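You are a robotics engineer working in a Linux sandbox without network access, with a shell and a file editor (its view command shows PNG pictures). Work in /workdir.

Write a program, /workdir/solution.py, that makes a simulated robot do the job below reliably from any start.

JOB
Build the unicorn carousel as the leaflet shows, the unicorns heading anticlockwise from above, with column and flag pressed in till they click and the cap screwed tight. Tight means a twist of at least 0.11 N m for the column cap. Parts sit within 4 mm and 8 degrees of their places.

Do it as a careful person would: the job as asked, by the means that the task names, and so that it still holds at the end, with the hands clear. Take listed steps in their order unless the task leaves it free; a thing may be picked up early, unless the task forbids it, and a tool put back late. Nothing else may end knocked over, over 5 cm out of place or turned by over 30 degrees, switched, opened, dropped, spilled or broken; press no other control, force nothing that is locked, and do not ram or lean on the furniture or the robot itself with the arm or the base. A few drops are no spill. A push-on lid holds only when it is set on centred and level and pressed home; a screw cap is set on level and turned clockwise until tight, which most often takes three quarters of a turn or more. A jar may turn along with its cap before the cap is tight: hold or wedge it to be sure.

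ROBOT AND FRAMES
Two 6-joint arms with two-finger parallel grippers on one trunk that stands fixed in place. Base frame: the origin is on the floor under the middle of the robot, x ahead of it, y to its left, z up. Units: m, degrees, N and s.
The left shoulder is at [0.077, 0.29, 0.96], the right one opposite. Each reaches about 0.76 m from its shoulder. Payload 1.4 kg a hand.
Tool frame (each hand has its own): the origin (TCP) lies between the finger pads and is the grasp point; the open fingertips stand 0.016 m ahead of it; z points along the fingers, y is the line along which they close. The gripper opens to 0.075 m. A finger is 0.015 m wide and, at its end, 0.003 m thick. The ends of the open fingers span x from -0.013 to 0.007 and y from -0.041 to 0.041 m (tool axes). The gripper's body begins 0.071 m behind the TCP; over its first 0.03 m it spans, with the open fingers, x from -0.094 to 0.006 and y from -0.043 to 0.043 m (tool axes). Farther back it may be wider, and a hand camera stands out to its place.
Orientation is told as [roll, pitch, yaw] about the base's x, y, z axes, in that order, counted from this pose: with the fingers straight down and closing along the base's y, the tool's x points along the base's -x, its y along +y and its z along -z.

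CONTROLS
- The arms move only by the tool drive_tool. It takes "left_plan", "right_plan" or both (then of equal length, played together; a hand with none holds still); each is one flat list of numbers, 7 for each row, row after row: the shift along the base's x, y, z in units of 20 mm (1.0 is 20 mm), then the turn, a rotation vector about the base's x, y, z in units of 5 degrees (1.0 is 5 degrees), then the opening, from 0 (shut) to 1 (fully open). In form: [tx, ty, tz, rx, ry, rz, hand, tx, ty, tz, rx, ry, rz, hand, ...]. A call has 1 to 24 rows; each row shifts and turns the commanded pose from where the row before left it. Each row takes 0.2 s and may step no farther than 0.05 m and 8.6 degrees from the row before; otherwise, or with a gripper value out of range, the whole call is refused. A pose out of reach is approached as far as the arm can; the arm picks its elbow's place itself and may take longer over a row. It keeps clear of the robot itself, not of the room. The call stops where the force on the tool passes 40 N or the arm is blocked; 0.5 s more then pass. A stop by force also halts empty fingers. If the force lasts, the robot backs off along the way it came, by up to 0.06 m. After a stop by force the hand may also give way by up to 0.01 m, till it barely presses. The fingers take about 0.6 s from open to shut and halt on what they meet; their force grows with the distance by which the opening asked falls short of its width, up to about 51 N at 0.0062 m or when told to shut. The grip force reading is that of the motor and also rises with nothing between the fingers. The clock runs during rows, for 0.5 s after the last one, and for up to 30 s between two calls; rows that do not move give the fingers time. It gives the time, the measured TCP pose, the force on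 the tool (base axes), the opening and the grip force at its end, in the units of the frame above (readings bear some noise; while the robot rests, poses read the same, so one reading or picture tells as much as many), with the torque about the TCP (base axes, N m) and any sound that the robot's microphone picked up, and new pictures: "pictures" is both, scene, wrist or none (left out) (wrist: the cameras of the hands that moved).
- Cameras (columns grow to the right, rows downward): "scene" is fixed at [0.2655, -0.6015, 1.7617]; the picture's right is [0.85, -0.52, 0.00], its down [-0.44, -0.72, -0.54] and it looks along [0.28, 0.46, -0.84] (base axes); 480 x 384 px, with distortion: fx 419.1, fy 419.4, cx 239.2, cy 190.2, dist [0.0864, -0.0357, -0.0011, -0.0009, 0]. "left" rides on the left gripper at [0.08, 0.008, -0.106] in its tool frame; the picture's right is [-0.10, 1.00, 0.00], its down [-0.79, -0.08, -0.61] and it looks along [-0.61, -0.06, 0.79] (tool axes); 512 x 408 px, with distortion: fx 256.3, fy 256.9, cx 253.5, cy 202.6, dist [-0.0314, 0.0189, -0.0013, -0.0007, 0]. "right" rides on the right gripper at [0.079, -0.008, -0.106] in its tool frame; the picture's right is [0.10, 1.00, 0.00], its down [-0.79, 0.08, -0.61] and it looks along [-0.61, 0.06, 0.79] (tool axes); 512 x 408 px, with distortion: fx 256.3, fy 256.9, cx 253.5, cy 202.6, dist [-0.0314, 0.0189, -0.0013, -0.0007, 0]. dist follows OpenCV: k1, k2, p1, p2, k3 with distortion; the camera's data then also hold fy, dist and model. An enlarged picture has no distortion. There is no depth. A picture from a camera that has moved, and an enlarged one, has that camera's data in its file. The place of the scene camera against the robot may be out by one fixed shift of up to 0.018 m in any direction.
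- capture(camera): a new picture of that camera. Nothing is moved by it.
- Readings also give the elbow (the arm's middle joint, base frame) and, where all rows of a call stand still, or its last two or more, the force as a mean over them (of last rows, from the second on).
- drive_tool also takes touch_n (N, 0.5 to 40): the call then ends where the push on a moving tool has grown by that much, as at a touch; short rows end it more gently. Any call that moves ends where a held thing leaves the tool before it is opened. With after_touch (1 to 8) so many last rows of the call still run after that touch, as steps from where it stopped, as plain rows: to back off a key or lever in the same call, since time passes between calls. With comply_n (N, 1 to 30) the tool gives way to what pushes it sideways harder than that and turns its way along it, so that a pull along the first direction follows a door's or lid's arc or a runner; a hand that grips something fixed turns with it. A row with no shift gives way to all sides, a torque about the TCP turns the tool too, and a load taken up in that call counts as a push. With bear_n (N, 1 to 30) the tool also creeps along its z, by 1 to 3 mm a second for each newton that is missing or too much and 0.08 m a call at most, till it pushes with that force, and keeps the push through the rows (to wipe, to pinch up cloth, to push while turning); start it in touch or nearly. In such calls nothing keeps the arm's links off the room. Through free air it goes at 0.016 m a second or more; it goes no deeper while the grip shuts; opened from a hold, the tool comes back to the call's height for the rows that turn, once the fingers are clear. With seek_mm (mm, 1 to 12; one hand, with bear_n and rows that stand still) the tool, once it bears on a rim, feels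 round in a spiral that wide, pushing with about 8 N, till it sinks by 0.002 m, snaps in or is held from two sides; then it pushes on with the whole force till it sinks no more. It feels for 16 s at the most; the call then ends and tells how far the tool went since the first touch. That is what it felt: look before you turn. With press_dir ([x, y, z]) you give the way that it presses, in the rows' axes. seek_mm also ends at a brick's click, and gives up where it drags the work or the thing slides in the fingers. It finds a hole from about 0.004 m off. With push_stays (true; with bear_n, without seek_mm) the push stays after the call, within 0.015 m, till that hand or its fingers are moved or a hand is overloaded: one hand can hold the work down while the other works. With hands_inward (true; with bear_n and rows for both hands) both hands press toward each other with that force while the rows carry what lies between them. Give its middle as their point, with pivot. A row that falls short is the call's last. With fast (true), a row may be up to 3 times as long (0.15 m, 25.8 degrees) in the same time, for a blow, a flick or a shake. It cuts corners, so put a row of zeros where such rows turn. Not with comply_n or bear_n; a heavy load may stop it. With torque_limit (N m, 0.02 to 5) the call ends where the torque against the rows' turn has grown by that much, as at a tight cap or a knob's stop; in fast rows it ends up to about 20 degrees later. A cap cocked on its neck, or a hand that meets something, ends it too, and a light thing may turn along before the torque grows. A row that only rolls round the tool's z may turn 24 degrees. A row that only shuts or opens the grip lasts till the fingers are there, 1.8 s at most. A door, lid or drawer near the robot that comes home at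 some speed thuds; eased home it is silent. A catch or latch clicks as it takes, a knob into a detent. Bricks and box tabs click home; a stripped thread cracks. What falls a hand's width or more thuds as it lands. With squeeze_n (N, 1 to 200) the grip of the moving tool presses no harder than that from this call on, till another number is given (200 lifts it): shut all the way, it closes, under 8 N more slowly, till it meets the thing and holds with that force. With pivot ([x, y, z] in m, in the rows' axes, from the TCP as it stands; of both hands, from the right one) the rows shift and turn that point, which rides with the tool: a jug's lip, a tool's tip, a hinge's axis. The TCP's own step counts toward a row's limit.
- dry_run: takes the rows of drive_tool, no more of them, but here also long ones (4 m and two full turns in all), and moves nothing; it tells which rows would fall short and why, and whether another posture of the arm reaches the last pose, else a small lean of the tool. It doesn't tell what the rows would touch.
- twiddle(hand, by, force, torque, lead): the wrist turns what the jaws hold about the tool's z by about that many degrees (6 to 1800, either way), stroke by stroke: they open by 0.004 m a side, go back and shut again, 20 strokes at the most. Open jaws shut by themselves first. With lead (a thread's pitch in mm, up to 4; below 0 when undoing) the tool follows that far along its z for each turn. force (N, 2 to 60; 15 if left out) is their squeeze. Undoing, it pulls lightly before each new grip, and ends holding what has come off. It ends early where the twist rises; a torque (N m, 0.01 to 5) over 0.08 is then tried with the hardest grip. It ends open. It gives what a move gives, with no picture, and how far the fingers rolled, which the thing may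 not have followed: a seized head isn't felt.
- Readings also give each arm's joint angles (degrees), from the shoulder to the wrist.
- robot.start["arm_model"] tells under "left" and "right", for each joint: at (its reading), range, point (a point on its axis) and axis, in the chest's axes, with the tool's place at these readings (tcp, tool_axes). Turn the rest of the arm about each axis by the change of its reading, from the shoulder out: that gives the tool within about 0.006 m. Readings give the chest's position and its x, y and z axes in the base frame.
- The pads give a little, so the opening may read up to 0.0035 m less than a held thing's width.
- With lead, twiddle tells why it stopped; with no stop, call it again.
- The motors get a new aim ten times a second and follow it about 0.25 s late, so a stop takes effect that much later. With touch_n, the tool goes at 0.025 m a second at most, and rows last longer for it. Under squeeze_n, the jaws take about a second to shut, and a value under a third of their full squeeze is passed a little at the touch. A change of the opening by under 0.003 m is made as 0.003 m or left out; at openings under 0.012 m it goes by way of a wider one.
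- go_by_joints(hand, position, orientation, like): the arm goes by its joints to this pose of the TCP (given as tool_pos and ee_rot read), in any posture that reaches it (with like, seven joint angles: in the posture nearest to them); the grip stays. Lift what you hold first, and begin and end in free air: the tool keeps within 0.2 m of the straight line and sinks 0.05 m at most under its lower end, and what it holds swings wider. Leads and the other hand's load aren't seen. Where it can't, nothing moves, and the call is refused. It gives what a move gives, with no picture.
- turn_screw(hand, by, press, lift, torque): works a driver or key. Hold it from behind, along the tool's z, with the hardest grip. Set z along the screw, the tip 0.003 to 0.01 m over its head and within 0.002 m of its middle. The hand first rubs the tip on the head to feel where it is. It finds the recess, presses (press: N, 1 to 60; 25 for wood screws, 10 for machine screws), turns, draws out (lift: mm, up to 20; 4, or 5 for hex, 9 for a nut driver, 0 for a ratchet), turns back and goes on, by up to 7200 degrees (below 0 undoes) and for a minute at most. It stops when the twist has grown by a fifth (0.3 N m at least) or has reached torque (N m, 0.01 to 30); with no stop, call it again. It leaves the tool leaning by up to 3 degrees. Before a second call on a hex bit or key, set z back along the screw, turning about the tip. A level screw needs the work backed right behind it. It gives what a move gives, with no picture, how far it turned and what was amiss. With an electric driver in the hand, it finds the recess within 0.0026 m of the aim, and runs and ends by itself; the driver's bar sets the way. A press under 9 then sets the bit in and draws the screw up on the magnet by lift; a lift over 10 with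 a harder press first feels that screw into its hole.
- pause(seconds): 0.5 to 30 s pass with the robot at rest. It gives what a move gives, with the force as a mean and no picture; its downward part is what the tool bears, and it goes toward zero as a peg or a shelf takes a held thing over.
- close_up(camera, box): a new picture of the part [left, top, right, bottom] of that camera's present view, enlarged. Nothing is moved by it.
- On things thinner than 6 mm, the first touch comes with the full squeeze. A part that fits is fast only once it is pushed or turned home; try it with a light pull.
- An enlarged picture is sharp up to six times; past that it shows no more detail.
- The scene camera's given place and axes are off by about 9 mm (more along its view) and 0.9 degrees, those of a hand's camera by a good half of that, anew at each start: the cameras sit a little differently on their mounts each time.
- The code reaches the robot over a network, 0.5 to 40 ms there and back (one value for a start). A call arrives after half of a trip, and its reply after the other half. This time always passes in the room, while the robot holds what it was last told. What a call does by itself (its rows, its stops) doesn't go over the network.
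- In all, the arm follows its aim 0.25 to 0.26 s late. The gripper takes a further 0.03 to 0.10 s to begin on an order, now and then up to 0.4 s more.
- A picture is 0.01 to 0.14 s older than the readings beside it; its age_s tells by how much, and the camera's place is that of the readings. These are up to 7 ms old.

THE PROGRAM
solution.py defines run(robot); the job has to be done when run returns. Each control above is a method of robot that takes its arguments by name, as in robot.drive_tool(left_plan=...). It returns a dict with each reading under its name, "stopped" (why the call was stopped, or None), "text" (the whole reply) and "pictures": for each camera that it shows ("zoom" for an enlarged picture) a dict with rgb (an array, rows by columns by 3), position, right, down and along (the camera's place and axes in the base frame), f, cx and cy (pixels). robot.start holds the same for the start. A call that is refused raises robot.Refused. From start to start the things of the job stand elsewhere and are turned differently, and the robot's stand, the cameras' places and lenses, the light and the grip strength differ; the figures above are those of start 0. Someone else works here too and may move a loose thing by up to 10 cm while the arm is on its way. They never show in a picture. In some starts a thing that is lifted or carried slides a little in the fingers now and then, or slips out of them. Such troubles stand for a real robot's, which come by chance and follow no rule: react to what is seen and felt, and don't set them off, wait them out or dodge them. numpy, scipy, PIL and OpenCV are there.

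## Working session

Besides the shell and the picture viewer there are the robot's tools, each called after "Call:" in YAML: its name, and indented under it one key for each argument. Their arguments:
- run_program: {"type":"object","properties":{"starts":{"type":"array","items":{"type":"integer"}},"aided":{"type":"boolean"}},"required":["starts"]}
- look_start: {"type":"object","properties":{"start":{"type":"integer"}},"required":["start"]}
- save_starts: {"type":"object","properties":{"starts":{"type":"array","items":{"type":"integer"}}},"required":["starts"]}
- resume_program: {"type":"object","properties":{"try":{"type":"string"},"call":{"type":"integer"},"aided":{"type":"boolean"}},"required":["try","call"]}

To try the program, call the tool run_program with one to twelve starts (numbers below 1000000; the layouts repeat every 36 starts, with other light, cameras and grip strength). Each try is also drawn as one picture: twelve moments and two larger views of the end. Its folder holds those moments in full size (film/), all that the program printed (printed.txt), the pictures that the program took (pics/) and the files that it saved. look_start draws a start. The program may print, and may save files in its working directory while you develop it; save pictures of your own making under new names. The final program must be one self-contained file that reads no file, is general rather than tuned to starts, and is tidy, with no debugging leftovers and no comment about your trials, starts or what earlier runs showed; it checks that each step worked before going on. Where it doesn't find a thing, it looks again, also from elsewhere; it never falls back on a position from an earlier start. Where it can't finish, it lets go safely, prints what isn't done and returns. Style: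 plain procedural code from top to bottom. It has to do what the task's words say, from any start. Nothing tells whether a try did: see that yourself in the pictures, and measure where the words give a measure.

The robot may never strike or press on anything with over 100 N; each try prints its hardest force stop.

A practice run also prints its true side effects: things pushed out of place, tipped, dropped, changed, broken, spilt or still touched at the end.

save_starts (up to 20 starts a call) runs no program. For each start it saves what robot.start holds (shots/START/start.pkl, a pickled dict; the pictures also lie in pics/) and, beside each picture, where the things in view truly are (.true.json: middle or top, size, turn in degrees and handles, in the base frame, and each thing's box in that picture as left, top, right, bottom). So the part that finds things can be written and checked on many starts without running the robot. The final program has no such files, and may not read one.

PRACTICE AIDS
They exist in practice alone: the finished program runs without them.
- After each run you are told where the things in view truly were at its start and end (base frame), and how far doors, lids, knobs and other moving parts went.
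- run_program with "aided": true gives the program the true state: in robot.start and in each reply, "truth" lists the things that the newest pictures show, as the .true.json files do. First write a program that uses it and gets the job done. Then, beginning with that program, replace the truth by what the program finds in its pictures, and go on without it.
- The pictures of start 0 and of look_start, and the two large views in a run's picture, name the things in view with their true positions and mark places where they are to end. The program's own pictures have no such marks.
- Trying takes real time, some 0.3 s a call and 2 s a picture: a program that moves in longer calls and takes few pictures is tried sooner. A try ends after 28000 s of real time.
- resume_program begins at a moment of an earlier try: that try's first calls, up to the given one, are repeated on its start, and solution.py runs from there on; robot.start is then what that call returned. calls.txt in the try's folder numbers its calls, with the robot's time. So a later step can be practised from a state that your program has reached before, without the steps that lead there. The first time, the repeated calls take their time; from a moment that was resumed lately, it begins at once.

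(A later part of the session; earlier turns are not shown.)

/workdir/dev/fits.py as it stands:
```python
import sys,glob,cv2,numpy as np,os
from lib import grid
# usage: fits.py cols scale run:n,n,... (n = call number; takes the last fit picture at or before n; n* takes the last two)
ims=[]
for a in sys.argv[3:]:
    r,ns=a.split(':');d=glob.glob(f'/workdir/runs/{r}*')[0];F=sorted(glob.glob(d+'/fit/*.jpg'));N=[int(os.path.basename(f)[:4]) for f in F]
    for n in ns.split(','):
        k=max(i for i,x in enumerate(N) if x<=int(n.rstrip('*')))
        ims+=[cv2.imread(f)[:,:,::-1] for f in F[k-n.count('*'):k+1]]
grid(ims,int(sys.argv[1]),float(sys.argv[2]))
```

View /workdir/runs/030_start5/film.png

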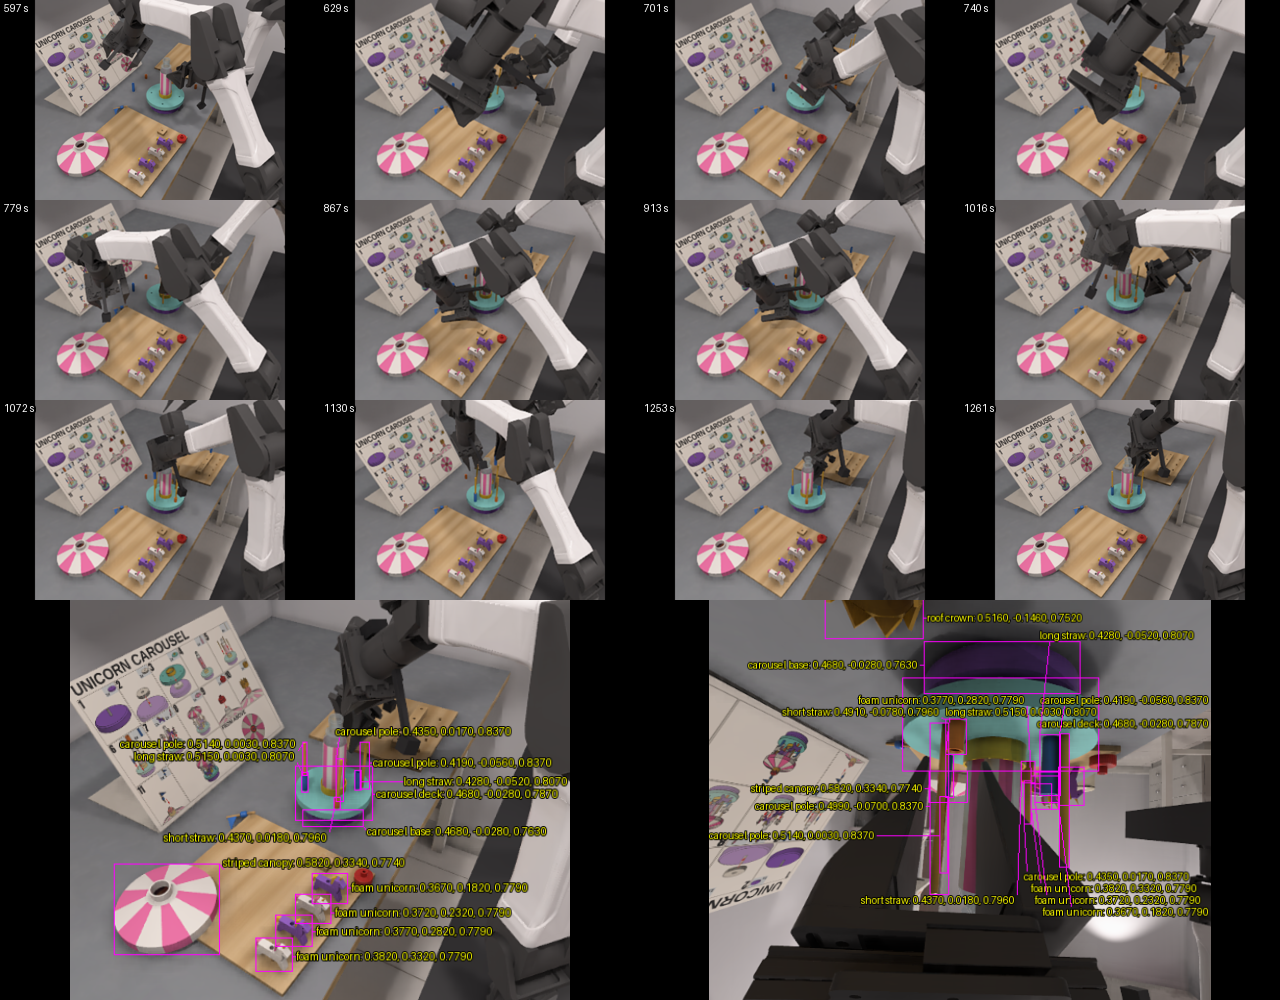

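```bash
cd /workdir; sed -n '179,360p' runs/030_start5/log.txt | cut -c1-150
```

```text
[204|937] PUT short straw real 238
[208|951] gap -3.4
[208|951] take short straw right share 0.76 [-1.2 -0.4  0.4][ 1.01 -0.62 -0.01]
[209|953]   at [3.3 2.3 3.1][ 0.47 -0.48  0.35]
[210|956]   settled [-0.2 -0.5 -0.6][-0.28  0.6   0.04]
[211|958]   width 10.2 23.3 [-0.2 -0.6 -0.6][-0.29  0.6   0.02]
[212|960]   lifted [3.9 1.8 6.3][ 0.38 -1.01  0.02] [ 0.05 -0.53 -0.61 -0.09 -0.1   0.21] [ 0.2   0.   -3.5  -0.01 -0.06 -0.01]
[214|969] watch seen 1.00 0.95 across 0.95 [  2.  270.7 152.4]
[214|969] right [ 40.38  16.06 109.     7.51   4.77   6.32] drop 0.0 r c0.00 al 49 z 20 op 0
[216|969]   poor 0.75 0.69
[216|969] look short straw [0.87 0.88] [30 32] [ 3.5  1.9 -2.1][-2.98  2.89  0.02]
[216|969]   anchors 0.76 0.67 [368 537] base [-1.2  0.3  0.2][-0.02  0.01  0.  ] cam [-0.   1.3 -1.7][-0.09  0.13  0.06]
[216|969] aim 0 [-5.5 -6.1 -7.1][ 3.54 -4.06 -0.07]
[220|980]   settled [-0.4 -0.3  1.1][ 0.86  0.1  -0.69]
[222|980] look short straw [0.81 0.69] [31 36] [ 0.7 -0.4 -0.1][0.01 0.01 0.  ]
[222|980]   anchors 0.63 0.82 [386 540] base [ 1.4 -0.2 -0.5][0.1  0.01 0.  ] cam [-0.1 -0.7 -1.1][0.19 0.23 0.41]
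[222|980] aim 1 [0.3 0.  0.8][0.41 0.15 0.01]
[223|983] plunge -0.6 [ 0.    0.48 -0.02 -0.5   0.   -0.06] [-1.3  -0.8   1.8  -0.03  0.06 -0.06]
[225|983] look short straw [0.81 0.7 ] [32 37] [-0.   0.  -0.1][-0.1   0.06 -0.  ]
[225|983]   anchors 0.75 0.81 [375 531] base [-0.9  0.  -0.5][-0.05  0.03 -0.  ] cam [ 0.9  1.5 -2.3][-0.11  0.37  0.11]
[225|983] engage [-0.04  0.54 -0.55]
[226|986] plunge -1.8 [ 0.    0.36 -0.06 -0.37  0.   -0.03] [-3.7  -3.3   1.8  -0.01  0.   -0.09]
[228|986]   poor 0.62 0.73
[228|986] look short straw [0.87 0.59] [31 39] [-0.1  0.7  0. ][-0.03  0.24 -0.  ]
[228|986]   anchors 0.65 0.83 [362 521] base [ 0.8 -0.5 -0.8][-0.01 -0.27  0.  ] cam [ 0.5 -0.6 -1.9][0.18 0.2  0.13]
[228|986] engage [-0.3   0.51 -0.17]
[231|989] look short straw [0.6  0.64] [30 25] [-1.6 -1.   0.7][ 2.89 -1.28  0.02]
[231|989]   anchors 0.70 0.81 [378 560] base [-2.  -0.5  0.5][-0.03 -0.02 -0.  ] cam [-1.8  0.5 -1.5][-0.13  0.13  0.13]
[231|989] aim 0 [-4.1 -7.4 -4.6][-0.9   1.32  0.04]
[233|994]   settled [-0.3 -0.6  0.9][ 0.3  -0.28 -0.24]
[235|994] look short straw [0.93 0.75] [29 36] [ 1.1  0.9 -0.6][-0.36  0.5   0.01]
[235|994]   anchors 0.77 0.79 [405 544] base [ 1.7  0.5 -0.1][-0.01  0.02 -0.  ] cam [ 0.9  0.4 -1.2][ 0.04  0.12 -0.03]
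[235|994] aim 1 [ 0.5 -1.2  1.1][ 0.94 -0.72 -0.01]
[237|999]   settled [-0.4 -0.4  1. ][ 0.9  -0.65  0.55]
[239|999] look short straw [0.74 0.76] [31 37] [ 0.6 -0.2 -0.3][0.05 0.42 0.01]
[239|999]   anchors 0.80 0.80 [405 551] base [ 0.6  0.2 -0.5][ 0.01  0.02 -0.  ] cam [ 1.4  0.1 -1.6][ 0.09  0.12 -0.03]
[239|999] aim 2 [-0.5  0.1  0.9][ 0.79 -1.07 -0.02]
[240|1002] plunge -2.8 [ 0.    0.56 -0.06  0.08 -0.   -0.04] [-1.   -1.4   2.9   0.01  0.08 -0.01]
[242|1002] look short straw [0.9  0.75] [30 36] [-0.2  0.3  0.1][-0.24  0.37  0.01]
[242|1002]   anchors 0.78 0.81 [416 552] base [ 0.  -0.  -0.5][ 0.02 -0.   -0.  ] cam [ 1.4 -0.  -1.4][ 0.09  0.13 -0.05]
[242|1002] engage [-0.75 -1.02 -2.56]
[244|1009] lower 1 -1.5 [-1.5 -1.5 -1.6][-0.23  0.34 -0.61] [ 0.5  -1.8   3.8  -0.04  0.06  0.05]
[246|1009] look short straw [0.96 0.86] [25 22] [0.  0.4 0.2][-0.41 -0.72 -0.02]
[246|1009]   anchors 0.89 0.62 [556 459] base [ 0.6  1.4 -1.1][-0.05 -0.43  0.  ] cam [ 1.4  1.4 -1.6][0.12 0.28 0.12]
[246|1009] height 0.27601028108471404
[247|1012] lower 0 1.5 [1.3 2.6 1.5][ 0.27 -0.49 -0.09] [-3.2  -3.2   2.3   0.12 -0.02  0.02]
[251|1016]   poor 0.75 0.65
[251|1016]   spin found -6.0 [166. 165. 138.  86.]
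[251|1016] look short straw [0.72 0.85] [36 34] [1.4 2.1 0.2][ 0.54  0.76 -0.02]
[251|1016]   anchors 0.71 0.75 [677 500] base [ 0.1 -0.5 -1.3][-0.06 -0.14  0.  ] cam [ 3.1  0.6 -1.2][ 0.2   0.01 -0.48]
[251|1016] SEAT [-0.3 -1.3 -0.6][-2.29  0.95 22.78]
[251|1016] choose long straw 1.1 0.0
[251|1016] PUT long straw real 307
[255|1032] gap -0.7
[255|1032] take long straw left share 0.83 [ 0.1  1.4 -0.1][0.43 0.39 0.12]
[257|1036]   at [ 0.9 -2.2  3.8][-0.33 -0.86  0.14]
[259|1040]   settled [-0.1 -0.4  2. ][ 0.24 -0.52  0.33]
[260|1043]   width 10.5 20.3 [-0.5 -0.6  1.8][ 0.29 -0.49  0.06]
[261|1045]   lifted [-2.4 -1.7 -6.7][ 0.5   0.59 -0.31] [-0.03 -1.17 -1.64  0.84  0.61 -0.32] [-1.4   0.5  -3.1  -0.01 -0.07  0.  ]
[264|1056] watch seen 1.00 0.90 across 0.98 [  34.8 -261.4  198.2]
[264|1056] left [-33.92  15.41 106.95   5.65  -5.19  -4.59] drop 0.0 l c0.00 al 53 z 42 op 0
[266|1056]   poor 0.55 0.75
[266|1056]   poor 0.57 0.75
[266|1056] look long straw [1.   0.79] [45 43] [ 0.7  0.  -1.3][ 1.17  0.21 -0.02]
[266|1056]   anchors 0.60 0.75 [319 421] base [ 0.2 -0.5  0.3][-0.   -0.05  0.  ] cam [ 1.6 -1.8  0.6][ 0.04 -0.35 -0.18]
[266|1056] aim 0 [ 1.1 -0.5 -7.2][-1.76 -1.07  0.  ]
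[271|1068]   settled [ 0.5 -0.2 -0.8][-0.28 -0.12 -1.3 ]
[273|1068]   poor 0.66 0.71
[273|1068] look long straw [0.98 0.81] [45 42] [ 0.  -0.1 -0. ][-0.03  0.02  0.  ]
[273|1068]   anchors 0.66 0.72 [303 433] base [-0.3 -0.5  0.9][-0.02  0.01 -0.  ] cam [ 1.9 -2.   0.7][-0.01 -0.12 -0.23]
[273|1068] aim 1 [ 0.4 -0.2 -0.6][-0.46 -0.14 -0.01]
[274|1072] plunge -3.9 [ 0.    0.82  0.   -0.    0.02  0.08] [-1.1   1.    1.7   0.03  0.02  0.03]
[276|1072] look long straw [1.   0.79] [46 42] [-0.2  0.2  0. ][-0.01  0.22  0.  ]
[276|1072]   anchors 0.73 0.71 [303 424] base [-0.9  0.6  1.2][-0.04  0.03 -0.  ] cam [ 2.1 -1.9 -0. ][ 0.12  0.16 -0.4 ]
[276|1072] engage [-0.57  0.02 -4.22]
[278|1080] lower 1 -2.8 [-2.4  1.9 -2.8][ 0.18  0.45 -0.01] [1.1  0.1  4.1  0.1  0.05 0.03]
[280|1080] look long straw [0.94 0.68] [35 19] [-0.5  0.2  0. ][ 0.49 -0.33 -0.  ]
[280|1080]   anchors 0.85 0.74 [433 456] base [0.3 1.1 0. ][-0.48 -0.05  0.  ] cam [ 3.9  0.6 -0.3][ 0.02 -0.17  0.21]
[280|1080] height -0.4637117099492887
[281|1082] lower 0 0.0 [-1.1 -2.   0.1][ 0.02 -0.37 -0.36] [ 1.2  -2.3   0.3   0.1   0.03  0.02]
[285|1086] look long straw [0.89 0.83] [55 30] [ 0.4 -2.2  2.2][ 1.12 -0.19 -0.  ]
[285|1086]   anchors 0.87 0.64 [483 474] base [ 0.8 -1.8  0.6][ 0.15 -0.08  0.  ] cam [ 1.9 -1.1 -1. ][ 0.16 -0.46  0.09]
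[285|1086] SEAT [ 0.6 -0.3  0.3][ -0.01   0.1  -51.67]
[285|1086] choose long straw 0.5 0.0
[285|1086] PUT long straw real 361
[290|1103] gap -0.6
[290|1103] take long straw right share 0.68 [ 2.  -1.4 -1.3][ 0.14 -0.53  0.03]
[292|1107]   at [-0.6  2.1 -0.5][0.34 0.18 0.35]
[294|1111]   settled [0.3 0.4 0.6][ 0.26 -0.24  0.15]
[295|1113]   width 10.9 21.2 [-0.2  0.4  0.3][0.09 0.08 0.38]
[296|1116]   lifted [ 0.2 -0.7  0.9][-0.08 -0.56 -0.35] [-0.12 -0.93 -1.14  0.81  0.64  0.21] [-0.8  -0.7  -3.4   0.02 -0.04  0.09]
[299|1126] watch seen 1.00 0.95 across 0.96 [-44.9 202.1 126.4]
[299|1126] right [ 23.54  12.14 114.54   1.85 -19.7  -13.6 ] drop 0.0 r c0.00 al 54 z 34 op 0
[301|1126] look long straw [0.97 0.83] [40 46] [ 1.7  2.3 -1.5][ 1.08  0.57 -0.02]
[301|1126]   anchors 0.72 0.73 [244 622] base [-1.8  1.2  1.3][-0.11 -0.06 -0.  ] cam [-0.2  2.6 -0.7][-0.23 -0.05 -0.07]
[301|1126] aim 0 [-0.5 -0.8 -6.2][-2.89  0.26  0.06]
[303|1131]   settled [-0.3  0.2  0.3][-0.11 -0.11 -0.24]
[305|1131] look long straw [0.88 0.78] [40 51] [ 0.3  0.2 -0.1][-0.01  0.01 -0.  ]
[305|1131]   anchors 0.79 0.73 [257 630] base [-0.1 -0.5  0.6][-0.2  0.  -0. ] cam [ 0.2  2.4 -1.6][-0.3   0.06 -0.04]
[305|1131] aim 1 [0.3 0.3 0.5][-0.36  0.45 -0.01]
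[306|1134] plunge -5.3 [ 0.    0.95 -0.1   0.12 -0.01  0.  ] [-2.2  -0.2   0.7  -0.04  0.04 -0.06]
[308|1134] look long straw [0.93 0.8 ] [40 51] [-0.3 -0.  -0.1][-0.22  0.08  0.  ]
[308|1134]   anchors 0.75 0.74 [269 641] base [-0.   0.1  0.1][-0.06  0.02  0.  ] cam [ 0.5  1.6 -1.3][-0.12  0.13 -0.1 ]
[308|1134] engage [ 0.13 -1.45 -4.06]
[310|1142] lower 1 3.9 [2.2 5.5 3.6][ 1.1  -0.84  0.69] [ 0.3   1.5   3.2  -0.01  0.05  0.  ]
[312|1142]   poor 0.80 0.65
[312|1142] look long straw [0.64 0.79] [25 14] [ 0.5 -0.3  0.1][ 0.7  -0.85  0.01]
[312|1142]   anchors 0.81 0.69 [411 745] base [ 2.2 -1.9 -0.7][ 0.26 -0.19 -0.  ] cam [ 3.7 -1.6 -0.5][ 0.23  0.52 -0.03]
[312|1142] height 5.5778002879178885
[313|1146] lower 2 0.4 [-0.9  5.3  0.6][ 0.89 -0.15  0.98] [ 0.9   1.5   3.5  -0.03 -0.03 -0.02]
[315|1146] look long straw [0.73 0.83] [30 23] [-0.2  0.5  0. ][-0.52 -0.3  -0.01]
[315|1146]   anchors 0.82 0.75 [446 762] base [-2.5 -2.9 -1.2][ 0.01 -0.03 -0.  ] cam [ 2.   0.5 -2.1][ 0.12  0.17 -0.3 ]
[315|1146] height 0.11907907004139417
[316|1150] lower 0 3.8 [1.3 5.9 4. ][ 0.96 -0.64  1.03] [ 3.7   2.8  -2.4   0.04 -0.09 -0.05]
[320|1153] look long straw [0.76 0.47] [33 49] [1.  7.5 1. ][ 0.09 -2.04 -0.07]
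[320|1153]   anchors 0.89 0.78 [553 782] base [-0.5 -1.3 -0.7][ 0.13 -0.14  0.  ] cam [ 1.1  1.1 -1.6][ 0.07  0.03 -0.16]
[320|1153] SEAT [1.7 8.6 0.5][   3.89    2.37 -129.83]
[320|1153] choose short straw 3.5 -51.0
[328|1184] stroke right -50.5 25.7 [-0.5  0.4 -1.1][0.12 0.39 0.13]
[330|1187] PUT short straw real 440
[333|1194] gap -3.0
[333|1194] take short straw right share 0.74 [-2.4 -1.4  1.7][0.28 0.26 0.01]
[334|1197]   at [ 2.6 -1.2  2. ][-0.09 -0.24 -0.29]
[335|1199]   settled [-0.9 -0.3  0.2][0.17 0.67 0.12]
[336|1201]   width 10.9 18.6 [-1.3  0.3  0.1][0.33 0.75 0.28]
[337|1203]   lifted [-2.3 -2.1 -7.9][-0.44  1.04 -0.34] [-0.04 -2.06 -0.29 -0.05  0.58 -0.11] [-1.    0.3  -3.    0.1  -0.08  0.03]
[339|1211] watch seen 1.00 0.93 across 0.97 [-185.8  189.8  152.2]
[339|1211] right [ 17.68  32.78  79.64  41.04 -36.27 -48.89] drop 0.0 r c0.00 al 44 z 19 op 0
[341|1211]   poor 0.71 0.62
[341|1211]   poor 0.70 0.64
[341|1211] look short straw [0.59 0.92] [34 37] [ 0.6  2.  -1.2][-0.91 -0.18 -0.02]
[341|1211]   anchors 0.71 0.62 [336 363] base [-2.  -1.7  0.9][-0.06  0.05 -0.  ] cam [-1.5  0.7 -0.7][-0.39 -0.1  -0.09]
[341|1211] aim 0 [-4.6  1.7 -9.7][-1.41  0.74 -0.03]
[342|1215]   settled [ 0.6  0.6 -0.9][ 0.22 -0.13  0.09]
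[344|1215]   poor 0.66 0.73
[344|1215] look short straw [0.54 0.88] [35 33] [ 0.2  0.7 -0.4][-0.37  0.14 -0.01]
[344|1215]   anchors 0.62 0.77 [412 414] base [0.1 1.7 1.1][-0.02 -0.    0.  ] cam [0.  1.6 0.4][-0.17  0.14 -0.17]
[344|1215] aim 1 [-1.2 -6.3 -0.5][ 4.41 -1.58  0.08]
[346|1221]   settled [ 0.2 -0.3  0.6][ 0.1  -0.24  0.06]
[348|1221]   poor 0.63 0.74
[348|1221] look short straw [0.59 0.94] [34 33] [-0.1 -1.   0.5][0.01 0.03 0.  ]
[348|1221]   anchors 0.63 0.78 [374 405] base [ 0.4 -2.2  1.6][-0.07  0.06 -0.  ] cam [-1.7  1.1 -0.5][-0.48 -0.04 -0.11]
[348|1221] aim 2 [ 0.8 -1.7  0.9][ 0.17 -0.16  0.01]
[349|1224]   settled [-0.3  0.2  1. ][ 0.16 -0.13  0.26]
[351|1224]   poor 0.66 0.72
[351|1224] look short straw [0.56 0.97] [34 32] [-0.1 -0.1  0. ][-0.13 -0.05 -0.  ]
[351|1224]   anchors 0.67 0.78 [359 410] base [ 0.3 -0.1  1.6][-0.05  0.05 -0.  ] cam [-1.3  0.8 -0.4][-0.43 -0.14 -0.24]
[351|1224] aim 3 [ 0.4 -0.6  0.9][0.65 0.12 0.02]
[352|1228] plunge -1.9 [-0.01  0.43 -0.04  0.06  0.    0.  ] [-2.6   0.2   0.1   0.   -0.03 -0.04]
[354|1228] look short straw [0.6  0.97] [35 35] [-0.5  0.4 -0.1][-0.13 -0.17 -0.  ]
[354|1228]   anchors 0.66 0.76 [346 406] base [-0.2  0.7  1.1][-0.    0.06  0.  ] cam [-1.4  0.6 -0.1][-0.2  -0.11 -0.25]
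[354|1228] engage [ 0.04 -1.06 -1.2 ]
[355|1231] plunge -2.0 [ 0.    0.1   0.   -0.    0.    0.01] [-2.4   0.3   1.8  -0.05 -0.01  0.02]
[357|1231] look short straw [0.66 0.89] [35 35] [-0.1  0.1  0. ][-0.17 -0.06 -0.  ]
[357|1231]   anchors 0.66 0.79 [350 411] base [-0.2  0.1  0.9][-0.01  0.06 -0.  ] cam [-1.5  0.7 -0.5][-0.24 -0.09 -0.24]
[357|1231] engage [ 0.18 -1.16 -1.83]
[360|1233]   poor 0.62 0.73
[360|1233] look short straw [0.64 0.97] [36 34] [ 0.5 -0.3 -1.3][2.05 0.9  0.05]
[360|1233]   anchors 0.62 0.73 [378 412] base [0.4 0.9 0.4][-0.01  0.03 -0.  ] cam [-1.6  0.8 -0.8][-0.04 -0.17 -0.27]
[360|1233] aim 0 [ 0.8  0.6 -3.3][-0.73 -1.36 -0.06]
[364|1244]   settled [-0.3  0.1 -0.8][-0.53 -0.26 -1.95]
[366|1244] look short straw [0.67 1.  ] [36 34] [0.1 0.2 0.7][ 0.02 -0.07 -0.  ]
[366|1244]   anchors 0.65 0.75 [363 427] base [-0.4 -0.2  0.6][-0.    0.03  0.  ] cam [-1.6  0.4 -0.5][-0.03 -0.07 -0.26]
[366|1244] aim 1 [-0.7  0.3 -0.5][-0.78 -0.41 -0.02]
[367|1246] plunge -4.2 [0.   0.87 0.   0.   0.   0.  ] [-3.   -1.2   1.4  -0.02  0.03  0.  ]
[369|1246] look short straw [0.74 0.94] [38 34] [-0.3  0.5 -0. ][-0.09  0.1   0.  ]
[369|1246]   anchors 0.68 0.79 [341 418] base [0.2 0.2 0.2][ 0.    0.02 -0.  ] cam [-1.6  0.3 -0.7][ 0.04 -0.06 -0.24]
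[369|1246] engage [ 0.8  -0.22 -3.68]
[371|1254] lower 1 -1.0 [ 0.9 -1.4 -1. ][-0.51  0.4  -0.69] [ 0.3  -0.7   3.1   0.02  0.06  0.06]
[373|1254]   poor 0.81 0.53
[373|1254]   spin found 6.0 [90. 86. 83. 32.]
[373|1254] look short straw [0.71 0.69] [31 16] [0.6 1.5 1.2][-1.72  0.04 -0.02]
[373|1254]   anchors 0.89 0.64 [393 397] base [0.5 0.8 0.2][0.29 0.05 0.  ] cam [ 1.6 -0.4  0.5][ 0.11  0.39 -0.06]
[373|1254] height 0.8351726086689535
[374|1258] lower 0 0.2 [-0.6  0.1  0.2][-0.07  0.15 -0.3 ] [-5.7  -0.4   2.1  -0.1   0.01 -0.01]
[378|1261]   spin found 9.0 [100.  97.  85.  32.]
[378|1261]   poor 0.58 0.71
[378|1261] look short straw [0.81 0.89] [47  9] [-0.7  0.3 -0.4][-0.27 -0.18 -0.  ]
[378|1261]   anchors 0.88 0.81 [565 396] base [ 0.7 -0.5 -0.5][ 0.08  0.02 -0.  ] cam [ 0.4  0.3 -1.9][-0.07  0.04 -0.09]
[378|1261] SEAT [-7.2 -3.7 -0.2][  0.21   0.72 145.37]
[378|1261] saved w_straws
```

```bash
cd /workdir; ./py fits.py 3 1 030:308*,312*,369*; echo
```

```text
(no output)
```

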